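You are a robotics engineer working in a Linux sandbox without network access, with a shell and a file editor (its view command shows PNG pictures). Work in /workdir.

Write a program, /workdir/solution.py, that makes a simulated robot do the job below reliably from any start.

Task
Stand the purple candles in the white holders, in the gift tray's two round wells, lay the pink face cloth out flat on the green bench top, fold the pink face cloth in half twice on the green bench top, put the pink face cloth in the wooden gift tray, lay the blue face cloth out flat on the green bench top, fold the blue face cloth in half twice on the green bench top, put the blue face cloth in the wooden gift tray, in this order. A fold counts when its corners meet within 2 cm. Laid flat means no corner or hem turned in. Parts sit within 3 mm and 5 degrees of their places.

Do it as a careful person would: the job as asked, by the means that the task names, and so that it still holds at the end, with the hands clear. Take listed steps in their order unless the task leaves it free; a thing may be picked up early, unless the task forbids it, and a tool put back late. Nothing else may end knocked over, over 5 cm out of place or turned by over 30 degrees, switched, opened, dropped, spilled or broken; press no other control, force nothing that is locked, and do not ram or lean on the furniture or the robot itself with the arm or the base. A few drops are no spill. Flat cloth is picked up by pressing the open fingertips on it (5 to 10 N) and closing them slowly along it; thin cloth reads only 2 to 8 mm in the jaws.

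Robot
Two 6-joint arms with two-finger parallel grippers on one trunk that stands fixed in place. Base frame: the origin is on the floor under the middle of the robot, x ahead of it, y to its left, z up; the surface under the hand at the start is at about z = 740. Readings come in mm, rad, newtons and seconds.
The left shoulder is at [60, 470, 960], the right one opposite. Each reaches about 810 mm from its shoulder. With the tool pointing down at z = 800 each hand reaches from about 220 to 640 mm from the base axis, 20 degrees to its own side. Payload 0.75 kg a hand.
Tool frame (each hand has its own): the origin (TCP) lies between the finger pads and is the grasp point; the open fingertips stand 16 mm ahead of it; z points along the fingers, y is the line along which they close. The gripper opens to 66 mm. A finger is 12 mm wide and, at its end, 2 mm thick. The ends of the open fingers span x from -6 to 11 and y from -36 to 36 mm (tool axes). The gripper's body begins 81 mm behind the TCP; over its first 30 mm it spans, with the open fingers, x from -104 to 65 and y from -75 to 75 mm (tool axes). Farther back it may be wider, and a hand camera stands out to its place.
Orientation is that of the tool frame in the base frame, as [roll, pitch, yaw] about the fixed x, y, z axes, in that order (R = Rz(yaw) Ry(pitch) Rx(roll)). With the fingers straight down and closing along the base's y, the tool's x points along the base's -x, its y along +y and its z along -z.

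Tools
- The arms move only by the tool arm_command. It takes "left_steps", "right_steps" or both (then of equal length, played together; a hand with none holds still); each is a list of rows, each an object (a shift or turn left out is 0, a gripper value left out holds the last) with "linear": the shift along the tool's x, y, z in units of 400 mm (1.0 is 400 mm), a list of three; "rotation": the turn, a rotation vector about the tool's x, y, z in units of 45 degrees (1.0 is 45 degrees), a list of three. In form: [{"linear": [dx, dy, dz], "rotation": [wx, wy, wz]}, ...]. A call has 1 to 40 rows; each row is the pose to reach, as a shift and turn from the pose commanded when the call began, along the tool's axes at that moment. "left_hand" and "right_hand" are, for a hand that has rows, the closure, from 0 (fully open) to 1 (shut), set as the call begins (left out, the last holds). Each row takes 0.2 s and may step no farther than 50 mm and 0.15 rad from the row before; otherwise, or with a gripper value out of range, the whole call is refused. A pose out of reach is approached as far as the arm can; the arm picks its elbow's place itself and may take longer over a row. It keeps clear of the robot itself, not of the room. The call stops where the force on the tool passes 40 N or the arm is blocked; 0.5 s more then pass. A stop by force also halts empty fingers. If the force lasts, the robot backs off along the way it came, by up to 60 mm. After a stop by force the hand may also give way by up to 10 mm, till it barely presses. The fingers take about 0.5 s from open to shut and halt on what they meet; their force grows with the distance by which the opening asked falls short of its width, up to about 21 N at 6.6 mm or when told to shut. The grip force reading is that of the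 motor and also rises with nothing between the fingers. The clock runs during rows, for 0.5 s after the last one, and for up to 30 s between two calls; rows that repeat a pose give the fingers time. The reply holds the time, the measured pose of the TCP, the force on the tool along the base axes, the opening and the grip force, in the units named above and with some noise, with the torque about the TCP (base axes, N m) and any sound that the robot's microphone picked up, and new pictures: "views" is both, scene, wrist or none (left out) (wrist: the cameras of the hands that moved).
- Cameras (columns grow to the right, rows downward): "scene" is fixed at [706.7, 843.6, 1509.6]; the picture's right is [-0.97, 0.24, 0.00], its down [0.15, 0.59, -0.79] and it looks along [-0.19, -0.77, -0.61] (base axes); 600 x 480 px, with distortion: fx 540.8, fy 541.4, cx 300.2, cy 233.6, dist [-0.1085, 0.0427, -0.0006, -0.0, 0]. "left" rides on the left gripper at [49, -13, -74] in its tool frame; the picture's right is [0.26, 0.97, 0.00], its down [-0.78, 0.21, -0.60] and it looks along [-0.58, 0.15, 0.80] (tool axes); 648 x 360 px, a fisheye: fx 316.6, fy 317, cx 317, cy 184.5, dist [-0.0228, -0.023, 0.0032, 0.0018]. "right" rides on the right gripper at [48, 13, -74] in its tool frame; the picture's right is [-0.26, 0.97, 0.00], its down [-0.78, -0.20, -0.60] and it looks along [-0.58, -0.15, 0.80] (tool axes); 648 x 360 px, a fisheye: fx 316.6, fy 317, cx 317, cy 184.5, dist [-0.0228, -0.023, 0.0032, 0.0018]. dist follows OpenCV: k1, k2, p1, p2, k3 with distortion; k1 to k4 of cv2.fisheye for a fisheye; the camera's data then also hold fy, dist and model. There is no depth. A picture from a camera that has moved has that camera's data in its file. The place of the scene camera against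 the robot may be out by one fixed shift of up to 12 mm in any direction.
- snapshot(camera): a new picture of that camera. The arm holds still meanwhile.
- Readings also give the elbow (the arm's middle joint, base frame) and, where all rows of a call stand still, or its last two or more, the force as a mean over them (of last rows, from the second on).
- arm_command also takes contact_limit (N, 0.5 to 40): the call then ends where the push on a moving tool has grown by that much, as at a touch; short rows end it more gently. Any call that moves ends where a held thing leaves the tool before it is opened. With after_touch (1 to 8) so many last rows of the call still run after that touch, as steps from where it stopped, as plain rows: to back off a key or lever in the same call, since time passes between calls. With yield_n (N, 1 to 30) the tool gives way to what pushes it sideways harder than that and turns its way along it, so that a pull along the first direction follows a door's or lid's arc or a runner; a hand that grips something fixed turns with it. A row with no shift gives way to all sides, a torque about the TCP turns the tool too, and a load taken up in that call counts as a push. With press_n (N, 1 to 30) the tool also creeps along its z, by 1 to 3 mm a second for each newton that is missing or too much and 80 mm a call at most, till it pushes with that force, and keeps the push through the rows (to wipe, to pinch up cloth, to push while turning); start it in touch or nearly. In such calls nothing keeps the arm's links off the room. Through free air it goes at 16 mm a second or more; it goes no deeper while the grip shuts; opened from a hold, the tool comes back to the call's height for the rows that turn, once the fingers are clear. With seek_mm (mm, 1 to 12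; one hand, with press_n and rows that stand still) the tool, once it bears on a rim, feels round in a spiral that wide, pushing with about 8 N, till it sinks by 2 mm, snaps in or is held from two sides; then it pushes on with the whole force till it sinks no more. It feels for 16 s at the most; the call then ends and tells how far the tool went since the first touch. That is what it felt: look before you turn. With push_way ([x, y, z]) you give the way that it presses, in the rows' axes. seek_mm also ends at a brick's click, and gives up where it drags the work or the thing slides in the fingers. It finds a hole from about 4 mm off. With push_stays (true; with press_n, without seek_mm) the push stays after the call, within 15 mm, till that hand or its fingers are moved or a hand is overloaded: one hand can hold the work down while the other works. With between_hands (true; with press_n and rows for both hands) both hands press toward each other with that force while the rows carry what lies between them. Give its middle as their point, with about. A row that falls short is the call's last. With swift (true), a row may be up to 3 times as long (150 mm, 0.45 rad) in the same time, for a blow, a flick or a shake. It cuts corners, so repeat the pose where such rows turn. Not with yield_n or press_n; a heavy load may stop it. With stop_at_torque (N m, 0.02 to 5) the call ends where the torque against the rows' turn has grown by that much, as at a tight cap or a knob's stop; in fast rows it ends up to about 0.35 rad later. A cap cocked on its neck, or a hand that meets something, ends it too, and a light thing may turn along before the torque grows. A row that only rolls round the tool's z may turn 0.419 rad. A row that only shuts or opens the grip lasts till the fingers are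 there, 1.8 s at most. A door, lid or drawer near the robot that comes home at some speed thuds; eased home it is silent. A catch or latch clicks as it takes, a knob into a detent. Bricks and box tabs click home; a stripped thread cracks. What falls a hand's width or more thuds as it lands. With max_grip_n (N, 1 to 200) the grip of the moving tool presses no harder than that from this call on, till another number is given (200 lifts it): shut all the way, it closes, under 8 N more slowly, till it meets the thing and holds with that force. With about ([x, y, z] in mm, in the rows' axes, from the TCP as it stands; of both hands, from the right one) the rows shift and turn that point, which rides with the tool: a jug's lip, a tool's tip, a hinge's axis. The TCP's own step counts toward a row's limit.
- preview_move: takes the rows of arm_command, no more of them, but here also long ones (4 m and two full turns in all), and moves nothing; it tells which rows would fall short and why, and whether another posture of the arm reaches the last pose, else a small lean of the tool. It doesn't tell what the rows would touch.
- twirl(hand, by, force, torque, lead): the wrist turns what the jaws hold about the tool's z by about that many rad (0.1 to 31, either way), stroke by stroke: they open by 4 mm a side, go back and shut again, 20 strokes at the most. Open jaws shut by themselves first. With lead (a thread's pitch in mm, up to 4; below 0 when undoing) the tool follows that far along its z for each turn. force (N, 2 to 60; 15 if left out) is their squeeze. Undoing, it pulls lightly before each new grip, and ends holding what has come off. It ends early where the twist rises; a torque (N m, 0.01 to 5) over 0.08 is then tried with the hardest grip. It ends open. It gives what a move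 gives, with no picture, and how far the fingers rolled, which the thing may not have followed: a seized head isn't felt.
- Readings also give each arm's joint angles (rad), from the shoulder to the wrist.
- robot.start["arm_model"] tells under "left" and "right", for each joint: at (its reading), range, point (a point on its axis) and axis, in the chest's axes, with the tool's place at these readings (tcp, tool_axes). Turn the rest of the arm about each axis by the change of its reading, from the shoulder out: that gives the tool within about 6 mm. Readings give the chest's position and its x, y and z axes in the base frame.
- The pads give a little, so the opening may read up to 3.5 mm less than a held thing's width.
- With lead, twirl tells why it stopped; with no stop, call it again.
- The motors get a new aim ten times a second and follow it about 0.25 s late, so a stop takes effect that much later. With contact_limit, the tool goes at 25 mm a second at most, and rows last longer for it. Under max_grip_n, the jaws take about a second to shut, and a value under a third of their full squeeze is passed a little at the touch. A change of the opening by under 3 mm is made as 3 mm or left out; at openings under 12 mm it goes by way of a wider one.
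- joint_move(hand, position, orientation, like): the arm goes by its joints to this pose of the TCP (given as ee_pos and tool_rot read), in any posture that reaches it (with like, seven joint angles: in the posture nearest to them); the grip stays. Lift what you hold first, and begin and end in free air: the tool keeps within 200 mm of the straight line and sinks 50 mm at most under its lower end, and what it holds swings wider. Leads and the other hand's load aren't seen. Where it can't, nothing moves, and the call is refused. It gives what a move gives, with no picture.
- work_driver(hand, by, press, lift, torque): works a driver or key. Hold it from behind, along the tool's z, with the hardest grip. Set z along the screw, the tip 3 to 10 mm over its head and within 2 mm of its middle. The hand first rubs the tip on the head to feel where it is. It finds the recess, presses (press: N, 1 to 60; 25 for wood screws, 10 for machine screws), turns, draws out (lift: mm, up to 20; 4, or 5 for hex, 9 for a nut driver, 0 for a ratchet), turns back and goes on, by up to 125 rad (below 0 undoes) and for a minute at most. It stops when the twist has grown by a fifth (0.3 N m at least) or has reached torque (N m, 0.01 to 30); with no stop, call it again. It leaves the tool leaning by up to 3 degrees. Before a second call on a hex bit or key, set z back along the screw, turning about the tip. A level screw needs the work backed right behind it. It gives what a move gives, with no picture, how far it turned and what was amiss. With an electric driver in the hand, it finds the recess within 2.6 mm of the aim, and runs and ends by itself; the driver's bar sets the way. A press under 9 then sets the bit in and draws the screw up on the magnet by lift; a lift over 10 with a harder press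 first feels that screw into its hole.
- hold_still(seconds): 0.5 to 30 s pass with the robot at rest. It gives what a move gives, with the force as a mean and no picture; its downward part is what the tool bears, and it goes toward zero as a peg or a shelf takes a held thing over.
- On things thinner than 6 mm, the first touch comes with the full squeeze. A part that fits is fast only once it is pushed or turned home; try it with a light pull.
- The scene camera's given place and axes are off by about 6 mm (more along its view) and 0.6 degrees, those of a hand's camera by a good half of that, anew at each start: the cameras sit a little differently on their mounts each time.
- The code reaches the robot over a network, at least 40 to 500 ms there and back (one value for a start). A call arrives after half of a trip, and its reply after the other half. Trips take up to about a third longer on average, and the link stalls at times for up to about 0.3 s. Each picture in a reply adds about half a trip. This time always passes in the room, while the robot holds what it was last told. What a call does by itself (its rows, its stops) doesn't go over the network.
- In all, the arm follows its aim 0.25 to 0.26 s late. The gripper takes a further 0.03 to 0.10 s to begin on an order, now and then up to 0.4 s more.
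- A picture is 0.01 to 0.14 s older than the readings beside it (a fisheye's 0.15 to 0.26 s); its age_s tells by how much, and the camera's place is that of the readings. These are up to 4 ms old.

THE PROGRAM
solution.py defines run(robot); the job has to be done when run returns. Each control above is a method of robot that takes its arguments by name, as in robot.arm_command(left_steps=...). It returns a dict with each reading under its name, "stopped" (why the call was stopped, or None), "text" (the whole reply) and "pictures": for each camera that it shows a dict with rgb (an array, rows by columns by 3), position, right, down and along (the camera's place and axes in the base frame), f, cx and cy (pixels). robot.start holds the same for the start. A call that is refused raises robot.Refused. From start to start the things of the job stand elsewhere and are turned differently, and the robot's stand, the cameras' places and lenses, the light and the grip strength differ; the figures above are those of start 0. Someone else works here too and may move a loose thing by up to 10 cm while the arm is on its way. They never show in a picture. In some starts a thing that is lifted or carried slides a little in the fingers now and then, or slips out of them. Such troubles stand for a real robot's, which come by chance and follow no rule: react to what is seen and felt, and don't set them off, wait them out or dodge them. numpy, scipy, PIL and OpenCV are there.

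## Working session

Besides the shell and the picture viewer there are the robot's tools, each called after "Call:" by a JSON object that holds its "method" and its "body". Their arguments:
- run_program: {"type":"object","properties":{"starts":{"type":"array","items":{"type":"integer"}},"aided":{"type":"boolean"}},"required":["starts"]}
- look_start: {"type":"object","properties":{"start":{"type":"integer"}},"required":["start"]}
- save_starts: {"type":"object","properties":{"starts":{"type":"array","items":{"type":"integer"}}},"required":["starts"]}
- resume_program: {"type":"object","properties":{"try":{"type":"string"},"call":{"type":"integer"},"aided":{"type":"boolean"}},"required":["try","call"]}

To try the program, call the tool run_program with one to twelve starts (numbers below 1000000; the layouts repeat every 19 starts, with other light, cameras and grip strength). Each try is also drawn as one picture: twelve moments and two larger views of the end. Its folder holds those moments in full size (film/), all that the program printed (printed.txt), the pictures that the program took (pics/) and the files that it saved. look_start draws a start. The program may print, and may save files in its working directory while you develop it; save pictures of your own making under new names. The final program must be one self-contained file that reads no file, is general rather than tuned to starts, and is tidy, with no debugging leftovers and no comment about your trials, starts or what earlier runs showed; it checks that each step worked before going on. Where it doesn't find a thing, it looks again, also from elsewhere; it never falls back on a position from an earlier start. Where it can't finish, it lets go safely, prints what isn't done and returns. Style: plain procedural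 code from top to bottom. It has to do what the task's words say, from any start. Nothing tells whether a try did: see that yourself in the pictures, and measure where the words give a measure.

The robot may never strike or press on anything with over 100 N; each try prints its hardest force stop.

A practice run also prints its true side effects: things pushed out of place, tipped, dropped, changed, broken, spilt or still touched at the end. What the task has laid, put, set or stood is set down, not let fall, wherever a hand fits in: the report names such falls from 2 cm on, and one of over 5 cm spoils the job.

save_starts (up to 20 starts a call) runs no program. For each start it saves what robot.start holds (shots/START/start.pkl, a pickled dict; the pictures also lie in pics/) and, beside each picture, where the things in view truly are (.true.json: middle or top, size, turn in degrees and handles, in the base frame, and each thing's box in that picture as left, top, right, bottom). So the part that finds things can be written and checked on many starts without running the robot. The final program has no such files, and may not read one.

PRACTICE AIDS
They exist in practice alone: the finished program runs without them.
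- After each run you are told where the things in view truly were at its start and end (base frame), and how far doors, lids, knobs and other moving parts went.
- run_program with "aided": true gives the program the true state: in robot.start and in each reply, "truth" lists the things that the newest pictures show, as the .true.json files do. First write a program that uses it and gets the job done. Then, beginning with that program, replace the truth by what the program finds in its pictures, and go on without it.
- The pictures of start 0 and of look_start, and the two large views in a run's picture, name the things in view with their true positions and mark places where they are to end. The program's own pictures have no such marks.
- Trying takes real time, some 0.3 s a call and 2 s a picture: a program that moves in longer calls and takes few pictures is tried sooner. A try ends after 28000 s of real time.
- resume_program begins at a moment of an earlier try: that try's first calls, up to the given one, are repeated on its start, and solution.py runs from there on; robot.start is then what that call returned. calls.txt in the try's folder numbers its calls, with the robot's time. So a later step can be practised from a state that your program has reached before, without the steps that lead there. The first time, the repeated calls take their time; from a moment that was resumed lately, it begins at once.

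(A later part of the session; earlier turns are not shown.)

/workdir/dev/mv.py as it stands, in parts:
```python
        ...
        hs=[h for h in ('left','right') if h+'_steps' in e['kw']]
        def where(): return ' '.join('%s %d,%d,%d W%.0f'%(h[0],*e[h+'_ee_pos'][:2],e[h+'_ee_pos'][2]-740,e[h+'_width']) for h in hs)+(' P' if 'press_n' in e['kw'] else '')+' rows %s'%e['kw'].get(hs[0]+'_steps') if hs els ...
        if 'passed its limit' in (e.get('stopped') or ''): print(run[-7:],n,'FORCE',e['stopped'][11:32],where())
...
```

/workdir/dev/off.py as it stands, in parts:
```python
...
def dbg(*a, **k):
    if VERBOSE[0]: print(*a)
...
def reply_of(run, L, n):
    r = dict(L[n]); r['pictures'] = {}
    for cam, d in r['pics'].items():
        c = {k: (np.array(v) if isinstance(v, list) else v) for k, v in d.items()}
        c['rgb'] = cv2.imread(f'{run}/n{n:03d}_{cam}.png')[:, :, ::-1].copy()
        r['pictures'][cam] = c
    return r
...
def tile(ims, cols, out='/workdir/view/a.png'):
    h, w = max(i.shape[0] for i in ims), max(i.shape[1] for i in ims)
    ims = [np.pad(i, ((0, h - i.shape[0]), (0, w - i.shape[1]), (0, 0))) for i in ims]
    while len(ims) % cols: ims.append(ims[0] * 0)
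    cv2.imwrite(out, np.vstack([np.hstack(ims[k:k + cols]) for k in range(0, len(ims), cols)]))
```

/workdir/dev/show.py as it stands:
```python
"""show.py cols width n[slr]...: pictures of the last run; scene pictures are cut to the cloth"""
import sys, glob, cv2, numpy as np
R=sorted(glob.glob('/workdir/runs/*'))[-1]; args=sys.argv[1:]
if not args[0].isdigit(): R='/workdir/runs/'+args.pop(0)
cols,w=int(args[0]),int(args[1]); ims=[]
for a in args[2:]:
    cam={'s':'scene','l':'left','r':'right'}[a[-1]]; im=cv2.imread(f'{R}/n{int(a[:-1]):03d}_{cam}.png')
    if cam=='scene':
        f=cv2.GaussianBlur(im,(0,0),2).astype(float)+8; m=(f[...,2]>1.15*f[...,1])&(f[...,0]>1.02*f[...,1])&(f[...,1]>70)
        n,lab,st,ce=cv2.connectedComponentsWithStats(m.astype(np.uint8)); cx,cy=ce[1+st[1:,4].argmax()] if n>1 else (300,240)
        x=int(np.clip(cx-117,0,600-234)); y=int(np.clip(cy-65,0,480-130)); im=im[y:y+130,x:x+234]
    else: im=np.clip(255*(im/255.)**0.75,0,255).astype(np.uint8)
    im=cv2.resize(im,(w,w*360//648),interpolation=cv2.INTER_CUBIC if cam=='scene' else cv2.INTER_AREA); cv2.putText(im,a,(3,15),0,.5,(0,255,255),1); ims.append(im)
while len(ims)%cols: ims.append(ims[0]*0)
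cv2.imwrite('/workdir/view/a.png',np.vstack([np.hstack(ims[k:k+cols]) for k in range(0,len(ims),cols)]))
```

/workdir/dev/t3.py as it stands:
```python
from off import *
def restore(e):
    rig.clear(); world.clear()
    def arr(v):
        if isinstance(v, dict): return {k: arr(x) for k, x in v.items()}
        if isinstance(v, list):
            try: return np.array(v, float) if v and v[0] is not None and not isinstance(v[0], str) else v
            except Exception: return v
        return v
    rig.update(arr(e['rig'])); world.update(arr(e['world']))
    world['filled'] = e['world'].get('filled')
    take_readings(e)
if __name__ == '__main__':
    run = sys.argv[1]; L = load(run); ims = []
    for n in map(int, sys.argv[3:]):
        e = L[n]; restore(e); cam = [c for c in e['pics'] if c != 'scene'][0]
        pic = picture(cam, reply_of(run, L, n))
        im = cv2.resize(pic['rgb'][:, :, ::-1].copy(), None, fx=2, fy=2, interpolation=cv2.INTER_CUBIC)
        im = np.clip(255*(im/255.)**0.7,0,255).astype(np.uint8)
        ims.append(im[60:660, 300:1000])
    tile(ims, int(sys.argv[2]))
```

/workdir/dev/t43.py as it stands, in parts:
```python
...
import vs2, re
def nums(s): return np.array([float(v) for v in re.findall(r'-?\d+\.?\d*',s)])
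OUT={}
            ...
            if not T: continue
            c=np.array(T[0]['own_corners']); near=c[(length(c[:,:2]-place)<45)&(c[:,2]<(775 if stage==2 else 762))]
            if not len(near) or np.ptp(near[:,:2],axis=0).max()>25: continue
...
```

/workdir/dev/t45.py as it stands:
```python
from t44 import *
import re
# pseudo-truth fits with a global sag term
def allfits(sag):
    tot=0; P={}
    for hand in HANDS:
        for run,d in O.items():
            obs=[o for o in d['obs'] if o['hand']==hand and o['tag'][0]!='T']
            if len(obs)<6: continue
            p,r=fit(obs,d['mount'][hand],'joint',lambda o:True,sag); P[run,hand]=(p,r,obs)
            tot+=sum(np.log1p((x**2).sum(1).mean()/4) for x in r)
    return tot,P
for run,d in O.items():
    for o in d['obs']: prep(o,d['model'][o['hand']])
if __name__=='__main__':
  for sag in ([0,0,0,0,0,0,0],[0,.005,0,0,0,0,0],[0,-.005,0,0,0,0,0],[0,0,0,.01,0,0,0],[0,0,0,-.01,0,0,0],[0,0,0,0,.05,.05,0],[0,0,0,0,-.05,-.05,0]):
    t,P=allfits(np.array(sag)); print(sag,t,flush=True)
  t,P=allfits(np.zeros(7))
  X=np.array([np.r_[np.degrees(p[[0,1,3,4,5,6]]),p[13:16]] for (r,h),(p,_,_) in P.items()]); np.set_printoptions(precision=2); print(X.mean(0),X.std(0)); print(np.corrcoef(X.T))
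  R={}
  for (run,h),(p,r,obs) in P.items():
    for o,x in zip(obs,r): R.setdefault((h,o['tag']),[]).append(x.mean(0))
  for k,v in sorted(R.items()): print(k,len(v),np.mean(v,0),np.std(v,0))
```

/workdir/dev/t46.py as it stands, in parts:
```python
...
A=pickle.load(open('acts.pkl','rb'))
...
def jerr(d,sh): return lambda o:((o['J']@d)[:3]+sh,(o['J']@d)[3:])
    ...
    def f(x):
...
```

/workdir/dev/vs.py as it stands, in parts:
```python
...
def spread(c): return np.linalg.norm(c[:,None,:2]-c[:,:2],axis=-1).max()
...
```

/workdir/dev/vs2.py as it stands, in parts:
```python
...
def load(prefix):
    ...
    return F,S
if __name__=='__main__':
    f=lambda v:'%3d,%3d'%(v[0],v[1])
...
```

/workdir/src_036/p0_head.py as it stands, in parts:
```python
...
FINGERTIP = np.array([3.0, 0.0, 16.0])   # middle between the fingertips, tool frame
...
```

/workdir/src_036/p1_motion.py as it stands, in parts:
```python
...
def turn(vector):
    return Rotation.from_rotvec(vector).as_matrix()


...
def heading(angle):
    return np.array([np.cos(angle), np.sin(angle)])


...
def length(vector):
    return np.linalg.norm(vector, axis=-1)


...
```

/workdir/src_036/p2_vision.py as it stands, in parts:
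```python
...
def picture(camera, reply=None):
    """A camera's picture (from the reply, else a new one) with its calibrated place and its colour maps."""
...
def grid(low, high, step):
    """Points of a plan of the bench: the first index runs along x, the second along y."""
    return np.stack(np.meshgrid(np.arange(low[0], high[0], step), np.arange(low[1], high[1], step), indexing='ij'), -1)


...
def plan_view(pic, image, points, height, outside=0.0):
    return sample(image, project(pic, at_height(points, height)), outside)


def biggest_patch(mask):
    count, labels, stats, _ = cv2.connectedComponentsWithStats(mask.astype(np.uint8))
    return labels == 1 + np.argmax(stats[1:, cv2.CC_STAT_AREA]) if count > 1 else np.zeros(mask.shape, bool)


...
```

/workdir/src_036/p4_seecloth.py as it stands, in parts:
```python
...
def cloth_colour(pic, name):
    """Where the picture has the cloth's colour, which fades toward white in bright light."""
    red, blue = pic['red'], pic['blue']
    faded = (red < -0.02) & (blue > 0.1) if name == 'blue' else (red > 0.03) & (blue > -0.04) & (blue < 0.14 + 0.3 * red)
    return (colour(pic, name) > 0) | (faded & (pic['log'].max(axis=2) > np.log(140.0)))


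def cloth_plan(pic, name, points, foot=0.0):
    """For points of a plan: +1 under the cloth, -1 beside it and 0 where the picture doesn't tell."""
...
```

```bash
cd /workdir/dev; cat > t47.py <<'E'
from t46 import *
import vs2
F,S=vs2.load('037'); f=lambda c:' '.join('%3d,%3d,%2d'%tuple(p) for p in c)
X=[]
for e in S:
    first=any(x['run']==e['run'] and 'folds2' in x and np.all(x['folds2']==e['before']) for x in F)
    if 'scooped' not in e or 'folds2' not in e or vs2.spread(e['before'])>25: continue
    p,acts=A[e['run'],'right']; a=[a for o,a in acts if o['tag']=='Tn' and 0<e['N']['sc']-o['n']<9]
    if not a: continue
    a=a[0]; s,r=jerr(p[:7],p[13:])(a); tip=a['at']+s+turn(r)@a['R']@FINGERTIP
    b=e['before']; d=e['folds2']-b; d=d[:,:2]-d[1:,:2].mean(0); sc=e['scooped']-b
    if first: print(e['run'][9:],e['n'],e['V']['s3'],int(e['V']['grip3']),'tip-nr',tip-b[0]-[0,0,737],'nr rec',b[0,1]-b[:,1].min(),'| scoop',f(sc),'| nr d',d[0],'nl d',d[3],'laid',(e['laid']-e['folds2']).astype(int).tolist())
E
python3 t47.py | cut -c1-250; python3 show.py 037_start28 3 620 232r 236r 241r 243r 245r 246s 2>&1 | tail -1; grep "^\[2[34][0-9] " ../runs/037_start28/dbg.txt | cut -c1-150
```

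```text
22 293 E 9 tip-nr [54.8 39.7  5. ] nr rec 5.0 | scoop  16, 21, 0  18, 21,-6   9, 21, 8  10, 23, 7 | nr d [-1.3  5. ] nl d [-1.3  1. ] laid [[11, 6, 3], [12, 13, 3], [-1, 11, 25], [0, 15, 23]]
22 389 D 9 tip-nr [54.7 18.7  6.1] nr rec 6.0 | scoop  16,  9, 0  12, 10, 1   8, 11, 2   7,  9,-2 | nr d [5.3 6. ] nl d [-4.7  3. ] laid [[3, 0, 5], [3, 4, 15], [2, 4, 17], [3, 1, 13]]
23 343 K 200 tip-nr [44.8 43.6 12.5] nr rec 4.0 | scoop  11, 26, 2  10, 26, 2  11, 24, 4   8, 29,26 | nr d [1. 5.] nl d [-2.  1.] laid [[6, 15, 7], [5, 19, 12], [4, 15, 15], [5, 19, 35]]
24 255 K 200 tip-nr [47.3 32.   7.9] nr rec 10.0 | scoop  16, 18, 6   8, 17,10   9, 24,14   5, 19, 7 | nr d [ 3.7 12. ] nl d [-2.3 -1. ] laid [[6, 2, 11], [4, 6, 20], [4, 12, 28], [1, 9, 19]]
26 208 K 200 tip-nr [40.5 37.   7.5] nr rec 7.0 | scoop  17, 22,-2  18, 29,-2   5, 23,19   6, 24,16 | nr d [1.  4.7] nl d [-2.   0.7] laid [[12, 7, 6], [12, 20, 8], [-2, 11, 28], [1, 10, 28]]
26 370 D 200 tip-nr [54.3 19.8  8.4] nr rec 7.0 | scoop  21, -2, 0  23,  8,-3  17, -4,-11   9, -1, 2 | nr d [ 2.  -3.7] nl d [-6.   0.3] laid [[18, 4, 0], [9, 17, 10], [12, 1, 7], [3, 8, 25]]
27 189 E 200 tip-nr [49.9 40.9  3.9] nr rec 0.0 | scoop   5, 31,-2   6, 30,-2   0, 30,-2   2, 26, 1 | nr d [-6. 11.] nl d [-2. -3.] laid [[0, 0, 1], [3, 3, 11], [0, 4, 13], [1, -1, 8]]
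TypeError: unsupported operand type(s) for /: 'NoneType' and 'float'
[230 465s] TRUTH folds 2 pink 313,34,8 306,41,4 293,34,19 298,30,12 sides [10, 15, 6, 16] spread 20 open 0.28 top 34
[230 465s] SHAPE 2 [141.5 139.1] misfit 16 area 0.28 [361.3  95.3]
[230 465s] tray [109, 108] [ 503.1 -189.6    0. ]
[231 469s] TRUTH checka pink 313,34,8 306,41,4 293,34,19 298,30,12 sides [10, 15, 6, 16] spread 20 open 0.28 top 34
[231 469s] quiet sight right [283.4  33.9] [22. -1.] 0.90
[232 471s] TRUTH checkb pink 313,34,8 306,41,4 293,34,19 298,30,12 sides [10, 15, 6, 16] spread 20 open 0.28 top 34
[232 471s] corner [305.4  32.9] -0.11
[232 471s] SCOOPV {'slack': 10.0, 'grip': 200.0, 'force': 5.5, 's3': 'E', 'hang': 0.7, 'up': 0.1, 'down': 0.8, 'grip3': 200.0}
[233 475s] quiet sight right [283.4  33.9] [29.  4.] 0.59
[234 477s] quiet sight right [312.4  37.9] [-2.  0.] 0.89
[235 478s] quiet sight right [352.2  33.4] [ -1. -11.] 0.99
[239 485s] STOPPED stopped in row 3 (right hand): the force on the tool passed its limit at 40 N (the readings are from after the
[240 488s] scooped right z 6.7 depth 42.6 W 9.00 lean -0.20
[240 488s] TRUTH scooped pink 324,55,7 315,52,3 296,51,42 315,46,3 sides [9, 19, 20, 13] spread 28 open 0.25 top 44
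[241 490s] lifted W 8.50
[241 490s] TRUTH lifted pink 312,60,49 303,58,44 285,60,85 303,52,45 sides [9, 18, 20, 12] spread 27 open 0.23 top 86
[243 496s] TRUTH laid pink 299,47,15 287,48,4 275,52,59 290,37,12 sides [12, 13, 21, 13] spread 24 open 0.23 top 59
[246 503s] TRUTH folds 2 pink 292,27,3 284,46,3 271,21,10 281,19,5 sides [21, 28, 10, 14] spread 28 open 0.28 top 33
[246 503s] SHAPE 2 [135.2 140.1] misfit 12 area 0.28 [326.8  95.1]
[246 503s] tray [111, 108] [ 503.1 -189.6    0. ]
[246 503s] SCOOPV {'slack': 10.0, 'grip': 200.0, 'force': 6.0, 's3': 'E', 'hang': 0.7, 'up': 0.65, 'down': 0.8, 'grip3': 9.0}
[247 508s] quiet sight right [260.8  23.6] [23.  4.] 0.81
[248 510s] quiet sight right [283.8  27.6] [0. 0.] 0.91
[249 511s] quiet sight right [325.7  28.5] [ 1. -8.] 0.98Traceback (most recent call last):
  File "/workdir/dev/t47.py", line 12, in <module>
    if first: print(e['run'][9:],e['n'],e['V']['s3'],int(e['V']['grip3']),'tip-nr',tip-b[0]-[0,0,737],'nr rec',b[0,1]-b[:,1].min(),'| scoop',f(sc),'| nr d',d[0],'nl d',d[3],'laid',(e['laid']-e['folds2']).astype(int).tolist())
                                                                                                                                                                                     ~^^^^^^^^
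KeyError: 'laid'
```

```bash
cd /workdir/dev; cat > t48.py <<'E'
from t3 import *
import vs2, re
def nums(s): return np.array([float(v) for v in re.findall(r'-?\d+\.?\d*',s)])
def cases(prefix,tag='checkb'):
    out=[]
    for run in sorted(glob.glob('../runs/'+prefix+'*')):
        L=None; D=open(run+'/dbg.txt').read().split('\n')
        for k,l in enumerate(D):
            if 'TRUTH '+tag in l:
                L=L or load(run); n=int(l[1:].split()[0]); v=nums([x for x in D[k:k+3] if '] corner' in x][0].split('corner')[1]); name=l.split()[4]
                c=np.array([t for t in L[n]['truth'] if t['name'].startswith(name)][0]['own_corners'])
                out.append(dict(run=run,L=L,n=n,name=name,place=v[:2],yaw=v[2],c=c,tray=c[:,1].mean()<-150))
    return out
def measure(pic,name,place,yaw,foot,thr=0.03,r=3):
    axes=np.array([heading(yaw),heading(yaw+np.pi/2)]); local=grid((-30,-30),(55,55),0.5); points=place+local@axes
    log=cv2.GaussianBlur(pic['log'],(0,0),0.6)
    slope=np.sqrt(sum((cv2.Sobel(log,cv2.CV_32F,*d)**2).sum(2) for d in ((1,0),(0,1))))/8
    cloth=cloth_colour(pic,name)
    g=plan_view(pic,slope,points,foot+25.0,1.0)
    smooth=cv2.erode(((g<thr)&(plan_view(pic,cloth,points,foot+25.0)>0.5)).astype(np.uint8),np.ones((2*r+1,2*r+1)))
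    count,labels=cv2.connectedComponents(smooth,connectivity=4)
    inner=labels[(local>28).all(-1)]; top=labels==np.bincount(inner[inner>0],minlength=1).argmax()
    tc=local[top][local[top].sum(1).argmin()]-(r*0.5+1.5)
    sil=biggest_patch(cv2.morphologyEx((cloth_plan(pic,name,points,foot+5.0)>0.5).astype(np.uint8),cv2.MORPH_OPEN,np.ones((5,5))))
    P=local[sil]; S=np.array([P[(P@heading(a)).argmin()] for a in (0.35,0.785,1.22)])
    C=np.vstack([S,tc]); im=plan_view(pic,pic['rgb'],points,foot+25.0)[:,:,::-1]; im=np.clip(255*(im/255.)**0.7,0,255).astype(np.uint8).copy()
    cv2.drawContours(im,cv2.findContours(top.astype(np.uint8),cv2.RETR_LIST,cv2.CHAIN_APPROX_NONE)[0],-1,(0,255,255),1)
    return C,length(C[:,None]-C).max(),im,axes,sil
if __name__=='__main__':
    E=cases(sys.argv[1]); ims=[]
    for k,e in enumerate(E):
        restore(e['L'][e['n']]); pic=picture('right',reply_of(e['run'],e['L'],e['n']))
        C,sp,im,axes,sil=measure(pic,e['name'],e['place'],e['yaw'],5.0*e['tray'],float(sys.argv[2]))
        c=e['c']; t=(c[:,:2]-e['place'])@axes.T; true=vs2.spread(c)
        print(k,e['run'][-2:],e['n'],'T' if e['tray'] else ' ','est %.0f true %.0f'%(sp,true),' '.join('%d,%d'%tuple(p) for p in C-C[3]),'|',' '.join('%d,%d,%d'%(*p,z-740) for p,z in zip(t-t[(t.sum(1)*0+c[:,2]).argmax()],c[:,2])))
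        for p in C[:3]: cv2.circle(im,(int(p[1]*2+60),int(p[0]*2+60)),2,(255,255,255),1)
        cv2.circle(im,(int(C[3,1]*2+60),int(C[3,0]*2+60)),2,(0,0,255),1)
        cv2.putText(im,'%d %d/%d'%(k,sp,true),(3,165),0,0.45,(255,255,255),1); ims.append(im)
    tile(ims,10)
E
python3 t48.py 037 0.035
```

```text
0 21 265   est 16 true 13 4,-6 7,-14 7,-14 0,0 | 0,0,27 4,-5,16 12,-4,9 4,-4,5
1 21 296   est 11 true 15 1,-1 6,-8 6,-9 0,0 | 0,0,24 4,-5,12 13,-4,7 1,2,4
2 21 326 T est 9 true 111 4,5 8,-3 8,-3 0,0 | 0,0,20 6,-4,10 18,-3,8 -26,97,9
3 21 386   est 10 true 11 3,-10 3,-10 3,-10 0,0 | 9,-6,12 3,-2,3 0,0,28 1,-5,20
4 21 417   est 12 true 16 4,-10 4,-10 5,-11 0,0 | 13,-8,3 7,4,3 0,0,22 3,-7,10
5 21 448 T est 17 true 17 7,-6 7,-6 14,-9 0,0 | 14,-9,10 5,2,8 0,0,28 5,-8,17
6 22 293   est 14 true 10 -1,-7 0,-8 5,-12 0,0 | -2,-7,16 0,0,28 2,-4,3 3,-9,12
7 22 323   est 13 true 50 0,-9 0,-9 5,-11 0,0 | 2,-8,6 0,0,20 -22,28,3 7,-11,3
8 22 340 T est 7 true 38 3,-5 3,-5 3,-5 0,0 | 2,-2,21 0,0,43 -11,27,8 23,11,7
9 22 389   est 8 true 8 -3,-7 -3,-7 -3,-7 0,0 | -4,-5,10 -2,-1,3 0,0,27 -1,-7,15
10 22 419   est 17 true 16 7,-14 7,-15 7,-15 0,0 | 10,-10,3 9,3,3 0,0,20 5,-11,8
11 22 436 T est 15 true 22 6,-11 6,-11 8,-12 0,0 | 8,-12,8 11,9,8 0,0,27 6,-12,13
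12 23 178   est 15 true 14 5,-13 5,-13 5,-14 0,0 | 5,-4,4 10,-7,10 4,-13,15 0,0,29
13 23 210   est 18 true 18 10,-13 10,-14 10,-14 0,0 | 12,-1,3 12,-8,7 10,-14,12 0,0,25
14 23 242 T est 20 true 34 4,6 11,-11 13,-12 0,0 | 0,20,8 12,-5,8 10,-12,11 0,0,28
15 23 343   est 29 true 14 3,-27 3,-27 4,-28 0,0 | 1,-12,17 0,0,21 5,-8,3 10,-9,10
16 23 374   est 38 true 22 5,-32 5,-32 13,-35 0,0 | 5,-14,14 0,0,21 9,-7,3 13,-17,7
17 23 404 T est 30 true 25 -20,-23 -20,-23 -12,-27 0,0 | 7,-14,18 0,0,25 6,-3,8 17,-17,9
18 24 255   est 25 true 20 13,-19 14,-20 15,-20 0,0 | 2,-5,12 6,-7,3 0,0,25 9,-17,23
19 24 286   est 20 true 25 4,1 11,-17 11,-17 0,0 | 4,0,6 6,10,3 0,0,19 9,-14,6
20 24 317 T est 16 true 38 5,5 11,-9 11,-9 0,0 | 3,0,9 -2,23,8 0,0,21 9,-13,14
21 24 377   est 18 true 19 -2,-16 -2,-16 0,-18 0,0 | 0,-17,7 -1,-19,13 2,-10,18 0,0,22
22 25 209   est 30 true 45 -28,8 -22,0 -21,0 0,0 | -30,9,11 -22,2,3 0,0,22 4,-17,17
23 25 225 T est 28 true 45 -27,8 -27,8 -27,8 0,0 | -30,10,10 -16,10,8 0,0,27 7,-14,21
24 25 308   est 42 true 44 -41,8 -41,8 -31,3 0,0 | -43,7,19 -35,4,4 0,0,24 -7,-18,14
25 25 318   est 43 true 44 -41,9 -41,8 -23,0 0,0 | -43,7,19 -35,4,4 0,0,24 -7,-18,14
26 25 334 T est 53 true 51 -50,16 -45,6 -45,6 0,0 | -44,9,19 -46,21,8 0,0,40 -5,-8,11
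27 26 208   est 13 true 16 0,-12 0,-12 1,-12 0,0 | 0,-4,10 14,-7,9 9,-1,5 0,0,23
28 26 239   est 23 true 20 5,-6 5,-6 18,-14 0,0 | 2,-5,11 16,-11,5 8,1,3 0,0,19
29 26 270 T est 28 true 26 6,0 6,0 23,-14 0,0 | 2,-2,16 20,-14,9 9,1,9 0,0,22
30 26 370   est 24 true 21 3,-7 8,-21 9,-22 0,0 | 16,-11,10 6,-6,3 0,0,22 5,-10,21
31 26 400 T est 36 true 33 -18,0 -7,-17 7,-25 0,0 | 15,-7,13 1,0,8 -9,13,22 0,0,23
32 27 189   est 21 true 21 8,-16 8,-17 10,-18 0,0 | 5,-17,6 10,-17,11 12,-16,17 0,0,19
33 27 219   est 26 true 29 3,6 20,-12 20,-13 0,0 | 2,8,7 17,-15,3 17,-17,9 0,0,14
34 27 249 T est 46 true 45 -7,22 5,4 24,-11 0,0 | -11,18,13 19,-9,8 18,-13,12 0,0,17
35 27 309   est 18 true 18 -8,-16 -8,-16 -8,-16 0,0 | -8,-15,14 -3,-18,3 0,0,24 -5,-15,19
36 27 337   est 15 true 16 -4,-13 -4,-13 -3,-14 0,0 | -5,-13,9 5,-7,3 0,0,22 -3,-15,14
37 27 367 T est 16 true 15 2,-15 2,-15 2,-15 0,0 | 3,-14,9 7,-3,8 0,0,27 5,-13,15
38 28 232   est 16 true 20 4,-8 8,-14 8,-14 0,0 | 19,2,8 12,8,4 0,0,19 5,-3,12
39 28 262   est 6 true 28 4,5 4,4 5,3 0,0 | 18,7,3 8,27,3 0,0,9 9,0,5
40 28 292 T est 7 true 33 5,3 5,3 5,3 0,0 | 17,10,8 4,32,9 0,0,14 8,2,9
41 28 351   est 22 true 19 -21,-2 -21,-2 -20,-2 0,0 | 0,0,21 8,9,3 12,4,7 -5,-1,5
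42 28 383 T est 30 true 28 -6,-29 -6,-29 -6,-29 0,0 | 0,0,17 6,27,8 17,6,8 -4,2,8
43 29 186   est 7 true 12 -1,-6 -1,-6 0,-7 0,0 | 4,-2,4 11,-3,9 1,-6,12 0,0,23
44 29 217   est 15 true 19 4,4 10,-9 11,-9 0,0 | 10,5,3 17,-6,5 8,-11,9 0,0,20
45 29 249 T est 18 true 24 4,5 4,5 16,-7 0,0 | 14,11,8 24,0,8 13,-8,11 0,0,19
46 29 365   est 7 true 11 -1,-6 -1,-6 -1,-6 0,0 | -1,-7,13 6,-1,10 4,2,3 0,0,24
47 29 395   est 22 true 23 -21,1 -18,-6 -18,-6 0,0 | 5,-4,8 11,4,6 15,15,3 0,0,19
48 31 159   est 27 true 18 -1,-21 -1,-21 6,-26 0,0 | -2,-16,3 0,0,29 -3,-6,17 -1,-18,19
49 31 189   est 37 true 35 4,-36 4,-36 4,-36 0,0 | 9,-25,3 0,0,28 2,-13,19 7,-33,11
50 31 205 T est 38 true 35 6,-37 6,-37 6,-37 0,0 | 5,-24,8 0,0,31 3,-13,23 8,-34,16
51 31 305   est 26 true 16 1,-25 1,-25 1,-25 0,0 | 0,-3,3 0,0,30 0,-16,19 0,-1,9
52 31 336   est 35 true 18 1,-33 2,-34 2,-34 0,0 | 11,5,3 0,0,24 2,-10,15 8,-3,8
53 31 366 T est 27 true 27 -16,-20 -15,-21 -15,-21 0,0 | 2,17,8 0,0,29 5,-9,11 4,0,8
54 33 158   est 16 true 15 6,-13 6,-13 8,-14 0,0 | 6,-3,8 3,-14,14 0,0,24 11,-5,3
55 33 189   est 14 true 24 6,-8 7,-11 8,-11 0,0 | 15,2,3 8,-10,12 0,0,24 13,13,3
56 33 219 T est 16 true 176 9,-10 10,-11 10,-12 0,0 | 18,-163,8 11,-175,12 3,-160,21 0,0,25
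57 33 315   est 14 true 13 -3,-13 -3,-13 -2,-14 0,0 | -6,-3,10 0,0,19 5,0,3 5,-1,9
58 33 345   est 48 true 24 -43,-20 -43,-20 -42,-21 0,0 | -3,-2,6 0,0,14 14,13,3 12,0,3
59 33 375 T est 51 true 25 -44,-26 -44,-26 -43,-26 0,0 | -4,0,8 0,0,16 19,8,8 7,5,8
```

View /workdir/view/a.png

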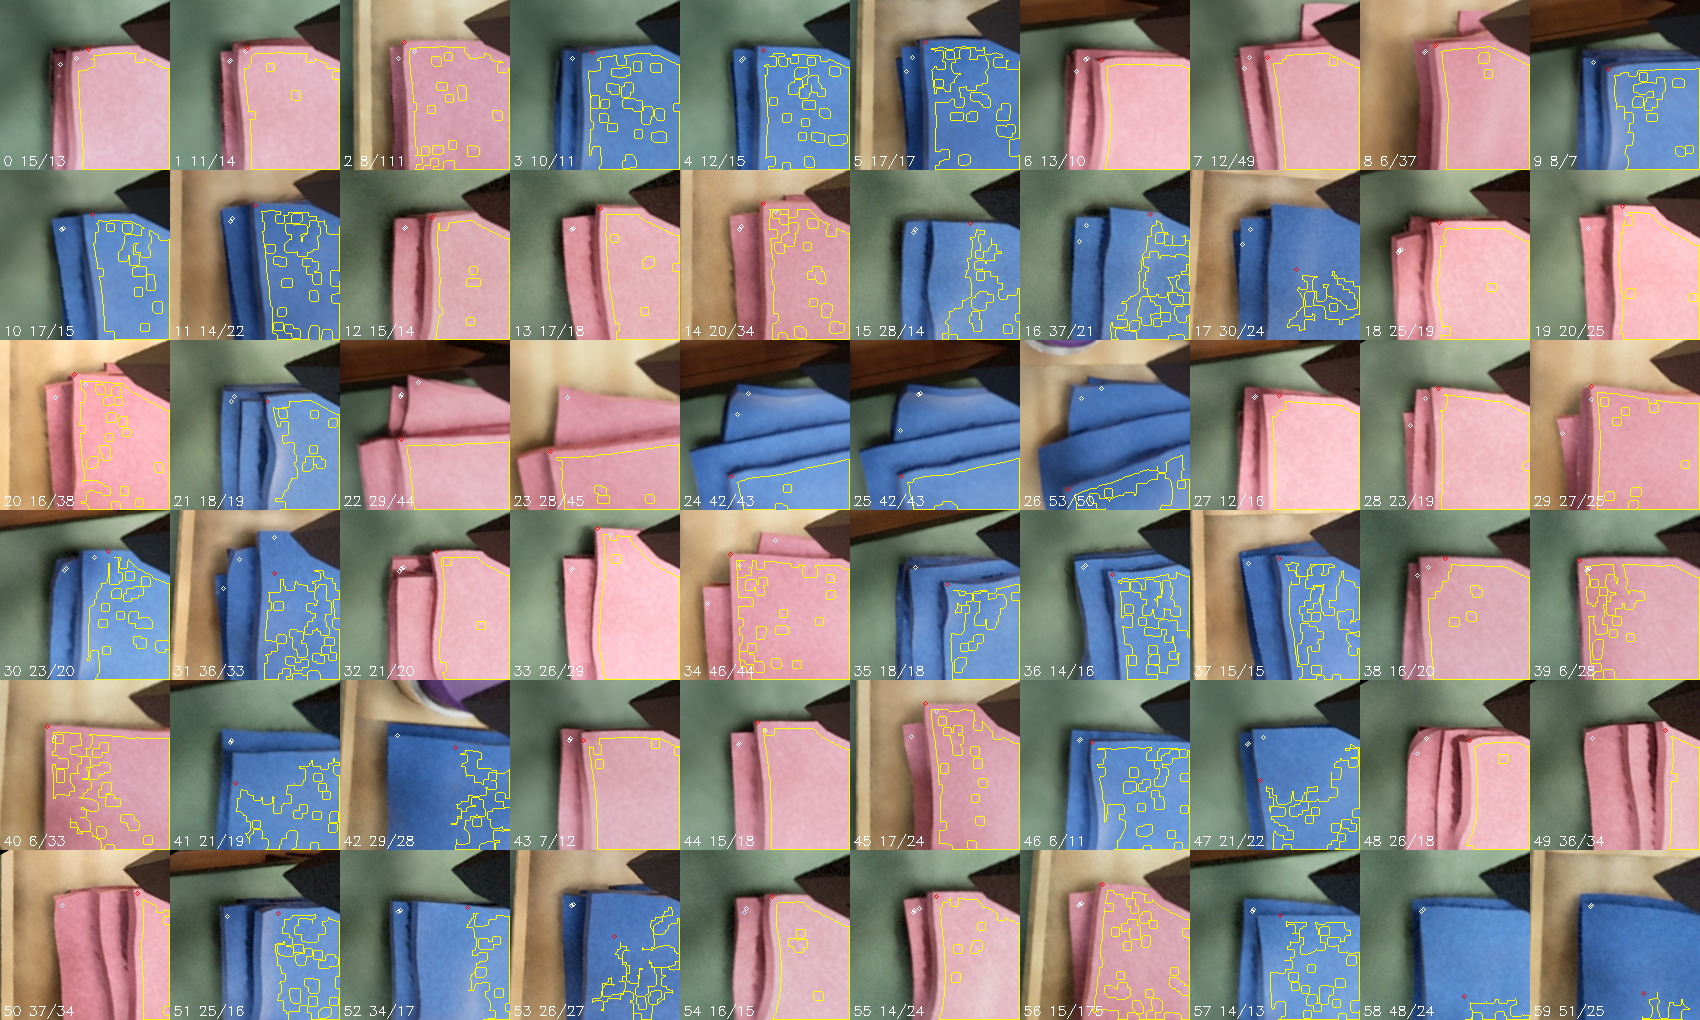

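```bash
cd /workdir; ls; cp -r src src_037; wc -l src/*; cat src/p0_head.py src/p1_motion.py
```

```text
__pycache__
build.sh
dev
last.sh
pics
runs
sheet.py
shots
solution.py
src
src_029
src_031
src_036
start0
tools_sheet.py
view
   54 src/p0_head.py
  245 src/p1_motion.py
  331 src/p2_vision.py
  335 src/p3_parts.py
  128 src/p4_seecloth.py
  437 src/p5_cloth.py
 1530 total
"""Pack the gift tray: stand the candles in their holders in the wells, then flatten, fold and pack both face cloths.

Lengths are in mm and angles in rad. A pose is [x, y, z, yaw, lean_x, lean_y]: the TCP, the turn about the vertical
(0: the fingers close along y and the camera looks along x) and the lean of the fingers away from straight down.
"""
import itertools

import cv2
import numpy as np
from scipy.ndimage import maximum_filter1d
from scipy.optimize import least_squares
from scipy.spatial.transform import Rotation

HANDS = ('left', 'right')
SIDE = {'left': 1.0, 'right': -1.0}
TABLE = 740.0
UP = np.array([0.0, 0.0, 1.0])
FINGERTIP = np.array([3.0, 0.0, 16.0])   # middle between the fingertips, tool frame
OPEN = 66.0
WRIST_TO_TCP = 200.0
PLAY = np.array([3.3, 11.5, 0.0, 8.0, 3.0, 3.5, 3.0]) / 1000   # how far a joint's aim must lead it against friction
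ARM, REACH = 605.0, 585.0                # shoulder to wrist: stretched out, and with a reserve
LOWEST_UPPER_ARM = 0.19
STAND_FRONT = 170.0
HULL = np.array([[x, y * sign, z] for sign in (-1, 1) for x, y, z in   # outermost points of a hand, tool frame
                 [(85, 25, -85), (80, 25, -115), (-104, 25, -90), (0, 75, -85), (35, 35, -200), (-35, 35, -200)]], float)

BENCH_HALF = np.array([350.0, 425.0])
TRAY_HALF = np.array([200.0, 90.0])      # tray frame: x from the wells' end to the far end, z from the bench top
TRAY_WALL, TRAY_HEIGHT, TRAY_FLOOR = 7.0, 34.0, 5.0
BLOCK_END, BLOCK_HEIGHT = -130.0, 24.0
WELLS, WELL_RADIUS = np.array([[-165.2, -41.6], [-165.2, 41.6]]), 25.3
PARTS = {'holder': {'radius': 24.3, 'height': 48.0, 'grip': 25.0},
         'candle': {'radius': 19.3, 'height': 62.0, 'grip': 21.0}}
HOLDER_BORE, HOLDER_FLOOR = 20.3, 5.0

CLOTH, LAYER = 257.0, 5.5                # a face cloth's side and thickness
THIN = 3.6                               # a single layer reads less than this in the jaws
SPOTS = {'pink': 106.0, 'blue': -40.0}   # where along the tray each cloth is to lie
FAR_LOOK, NEAR_LOOK = (115.0, 0.0, 40), (45.0, 15.0, 16)   # distance back, distance past the place, how far to search
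MOVES = 20                               # the most moves spent on one cloth

BENCH_GREEN = np.array([-0.21, 0.0, -0.21])   # logarithms of its red, green and blue, against its green
HUES = {'pink': (-14, 30, 0.10), 'purple': (38, 85, 0.20), 'blue': (105, 165, 0.16),
        'green': (180, 255, 0.13), 'wood': (-85, -38, 0.12)}

rig = {}      # the robot and, for each hand, its readings and its calibration
world = {}    # what has been found on the bench


class GiveUp(Exception):
    """A step could not be finished."""


# ---------------------------------------------------------------- geometry

def turn(vector):
    return Rotation.from_rotvec(vector).as_matrix()


def rotation_vector(matrix):
    return Rotation.from_matrix(matrix).as_rotvec()


def heading(angle):
    return np.array([np.cos(angle), np.sin(angle)])


def bearing(vector):
    return np.arctan2(vector[1], vector[0])


def wrap(angle):
    return (angle + np.pi) % (2 * np.pi) - np.pi


def length(vector):
    return np.linalg.norm(vector, axis=-1)


def unit(vector):
    return vector / (np.linalg.norm(vector, axis=-1, keepdims=True) + 1e-9)


def turned(vector, angle):
    return turn(UP * angle)[:2, :2] @ vector


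def leaning(lean):
    return turn([lean[1], -lean[0], 0.0])


def tool_axes(pose):
    return leaning(pose[4:]) @ turn(UP * pose[3]) @ np.diag([-1.0, 1.0, -1.0])


def yaw_and_lean(axes):
    lean = unit(axes[:2, 2]) * np.arccos(np.clip(-axes[2, 2], -1.0, 1.0))
    return bearing(-(leaning(-lean) @ axes)[:, 0]), lean


def wrist_offset(hand, position, axes):
    return position - WRIST_TO_TCP * axes[:, 2] - rig[hand]['shoulder']


def arm_plane(hand, position, axes):
    return turn(UP * bearing(wrist_offset(hand, position, axes)))


def as_read(hand, pose):
    """The position and axes that the readings show when the hand truly has this pose."""
    position, axes = pose[:3] - rig[hand]['shift'], tool_axes(pose)
    return position, turn(-arm_plane(hand, position, axes) @ rig[hand]['tilt']) @ axes


def in_reach(hand, pose):
    wrist = wrist_offset(hand, *as_read(hand, pose))
    upper_arm = np.arcsin(wrist[2] / length(wrist)) + np.arccos(min(1.0, length(wrist) / ARM))
    return length(wrist) <= REACH and upper_arm >= LOWEST_UPPER_ARM


def arm_bearing(hand, xy):
    return bearing(xy[:2] - rig[hand]['shoulder'][:2])


def pose_at(hand, tip, yaw, lean=(0.0, 0.0)):
    """The pose with the fingertips at tip; the yaw is taken within the wrist's range."""
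    middle = arm_bearing(hand, np.asarray(tip, float))
    pose = np.r_[tip, middle + wrap(yaw - middle), lean]
    pose[:3] -= tool_axes(pose) @ FINGERTIP
    return pose


def rolled_pose(hand, tip, yaw, lean, roll):
    """A pose that leans forward about the closing line, and is then rolled (a lean vector) as a whole."""
    return pose_at(hand, tip, *yaw_and_lean(leaning(roll) @ tool_axes(np.r_[tip, yaw, lean * heading(yaw)])))


def reaching(hand, tip, yaw, lean=(0.0, 0.0)):
    """The pose at this lean, or leaning as much farther away from the shoulder as the reach needs."""
    outward = heading(arm_bearing(hand, np.asarray(tip, float)))
    for angle in np.arange(0.0, 1.2, 0.035):
        pose = pose_at(hand, tip, yaw, lean + angle * outward)
        if in_reach(hand, pose):
            break
    return pose


def tip_of(pose):
    return pose[:3] + tool_axes(pose) @ FINGERTIP


def shifted(pose, shift):
    return pose + np.r_[shift, 0.0, 0.0, 0.0]


def backed(pose, distance):
    return shifted(pose, -distance * tool_axes(pose)[:, 2])


# ---------------------------------------------------------------- readings and moves

def update_pose(hand):
    """Turn a hand's readings into its true pose, by its calibration."""
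    arm = rig[hand]
    axes = turn(arm_plane(hand, arm['read_at'], arm['read_axes']) @ arm['tilt']) @ arm['read_axes']
    yaw, lean = yaw_and_lean(axes)
    middle = arm_bearing(hand, arm['read_at'])
    arm['axes'] = axes
    arm['pose'] = np.r_[arm['read_at'] + arm['shift'], middle + wrap(yaw - middle), lean]


def take_readings(reply):
    for hand in HANDS:
        if hand + '_ee_pos' in reply:
            arm = rig[hand]
            arm['read_at'] = np.array(reply[hand + '_ee_pos'], float)
            arm['read_axes'] = Rotation.from_euler('xyz', reply[hand + '_tool_rot']).as_matrix()
            arm['angles'], arm['width'] = np.array(reply[hand + '_joint angles']), reply[hand + '_width']
            update_pose(hand)
    return reply


def set_up(robot):
    rig.clear()
    world.clear()
    rig.update(robot=robot, scene_shift=np.zeros(3), scene_turn=np.eye(3), cast={})
    for hand in HANDS:
        model = robot.start['arm_model'][hand]
        rig[hand] = {'model': model, 'shoulder': np.add(robot.start['chest position'], model['point'][1]),
                     'tilt': np.zeros(3), 'shift': np.zeros(3), 'mount': np.zeros(3), 'lead': np.zeros(7)}
    take_readings(robot.hold_still(seconds=0.5))
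    for hand in HANDS:
        rig[hand]['sent_axes'] = rig[hand]['read_axes']


def jacobian(hand, angles):
    """The TCP's shift and turn for a turn of each joint."""
    model = rig[hand]['model']
    points, axes = np.array(model['point'] + [model['tcp']], float), np.array(model['axis'], float)
    for joint, change in enumerate(angles - model['at']):
        rotation = turn(axes[joint] * change)
        points[joint:] = points[joint] + (points[joint:] - points[joint]) @ rotation.T
        axes[joint:] = axes[joint:] @ rotation.T
    return np.vstack([np.cross(axes, points[-1] - points[:-1]).T, axes.T])


def rows_through(hand, poses):
    """The rows that take the hand through true poses, with the aims leading the joints the way they turn."""
    arm, rows = rig[hand], []
    angles, lead, wanted, sent = arm['angles'], arm['lead'], arm['lead'], arm['sent_axes']
    weight = np.array([1.0, 1.0, 1.0, 200.0, 200.0, 200.0])
    for before, pose in zip([arm['pose']] + poses, poses):
        rates = jacobian(hand, angles)
        step = np.r_[pose[:3] - before[:3], rotation_vector(tool_axes(pose) @ tool_axes(before).T)]
        change = np.linalg.lstsq(rates * weight[:, None], step * weight, rcond=0.02)[0]
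        angles, wanted = angles + change, np.clip(wanted + 8.0 * change, -PLAY, PLAY)
        lead = lead + np.clip(wanted - lead, -PLAY, PLAY)
        extra = rates @ (lead - arm['lead'])
        position, axes = as_read(hand, pose)
        axes = turn(extra[3:]) @ axes
        rows.append({'linear': (sent.T @ (position + extra[:3] - arm['read_at']) / 400.0).tolist(),
                     'rotation': (rotation_vector(sent.T @ axes @ arm['read_axes'].T @ sent) / (np.pi / 4)).tolist()})
    arm['lead'] = lead
    return rows


def send(rows, grip, options):
    """One arm_command; grip is the opening, for all hands that have rows or by hand."""
    for hand in rows:
        options[hand + '_steps'] = rows[hand]
        opening = grip.get(hand) if isinstance(grip, dict) else grip
        if opening is not None:
            options[hand + '_hand'] = float(np.clip(1.0 - opening / OPEN, 0.0, 1.0))
    reply = take_readings(rig['robot'].arm_command(**options))
    for hand in rows:
        arm = rig[hand]
        arm['sent_axes'] = arm['sent_axes'] @ turn(np.array(rows[hand][-1]['rotation']) * np.pi / 4)
        if 'measured' in (reply['stopped'] or '') or length(rotation_vector(arm['sent_axes'].T @ arm['read_axes'])) > 0.12:
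            arm['sent_axes'], arm['lead'] = arm['read_axes'], np.zeros(7)
    return reply


def move(paths, speed=190.0, grip=None, rest=0, views=None, **options):
    """Move hands together through lists of poses of equal length; speed (mm/s) may be given for each leg."""
    hands = list(paths)
    legs = np.array([[rig[hand]['pose']] + list(paths[hand]) for hand in hands]).transpose(1, 0, 2)
    speeds = np.broadcast_to(speed, len(legs) - 1)
    steps = []
    for start, end, leg_speed in zip(legs, legs[1:], speeds):
        swing = np.abs(end[:, 3] - start[:, 3]) + length(end[:, 4:] - start[:, 4:])
        count = int(np.ceil(max(length(end[:, :3] - start[:, :3]).max() / (0.2 * leg_speed), swing.max() / 0.12, 1)))
        steps += [start + (end - start) * k / count for k in range(1, count + 1)]
    steps += [steps[-1]] * max(rest, 2 - len(steps))
    for first in range(0, len(steps), 40):
        part = steps[first:first + 40]
        rows = {hand: rows_through(hand, [step[k] for step in part]) for k, hand in enumerate(hands)}
        last = {'views': views} if views and first + 40 >= len(steps) else {}
        reply = send(rows, grip, {**options, **last})
        if reply['stopped']:
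            break
    return reply


def go(hand, *poses, **options):
    return move({hand: poses}, **options)


def stay(hands, rows=2, grip=None, **options):
    """Keep the commanded poses while the fingers move or the tool presses."""
    still = [{'linear': [0.0, 0.0, 0.0], 'rotation': [0.0, 0.0, 0.0]}] * rows
    return send({hand: still for hand in hands}, grip, options)


def raised(hand, height):
    """The hand's present pose with the fingertips at least this high over the bench."""
    pose = rig[hand]['pose']
    tip = tip_of(pose)
    return pose if tip[2] >= TABLE + height else reaching(hand, at_height(tip[:2], height), pose[3], pose[4:])


def parking_pose(hand):
    """Turned in along the stand, where the arm hides nothing of the bench."""
    yaw = -1.25 * SIDE[hand]
    return pose_at(hand, at_height(rig[hand]['shoulder'][:2] + 200.0 * heading(yaw), 250.0), yaw)


def park(hands=HANDS, views=None):
    """Lift the hands and take them out of the scene camera's way."""
    def away():
        return [hand for hand in hands if length(rig[hand]['pose'][:3] - parking_pose(hand)[:3]) > 45.0]

    reply = move({hand: [raised(hand, 130.0), parking_pose(hand)] for hand in away() or hands[:1]}, views=views)
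    for height in (130.0, 60.0):
        for hand in away():
            reply = go(hand, raised(hand, height), parking_pose(hand), views=views)
    return reply
```

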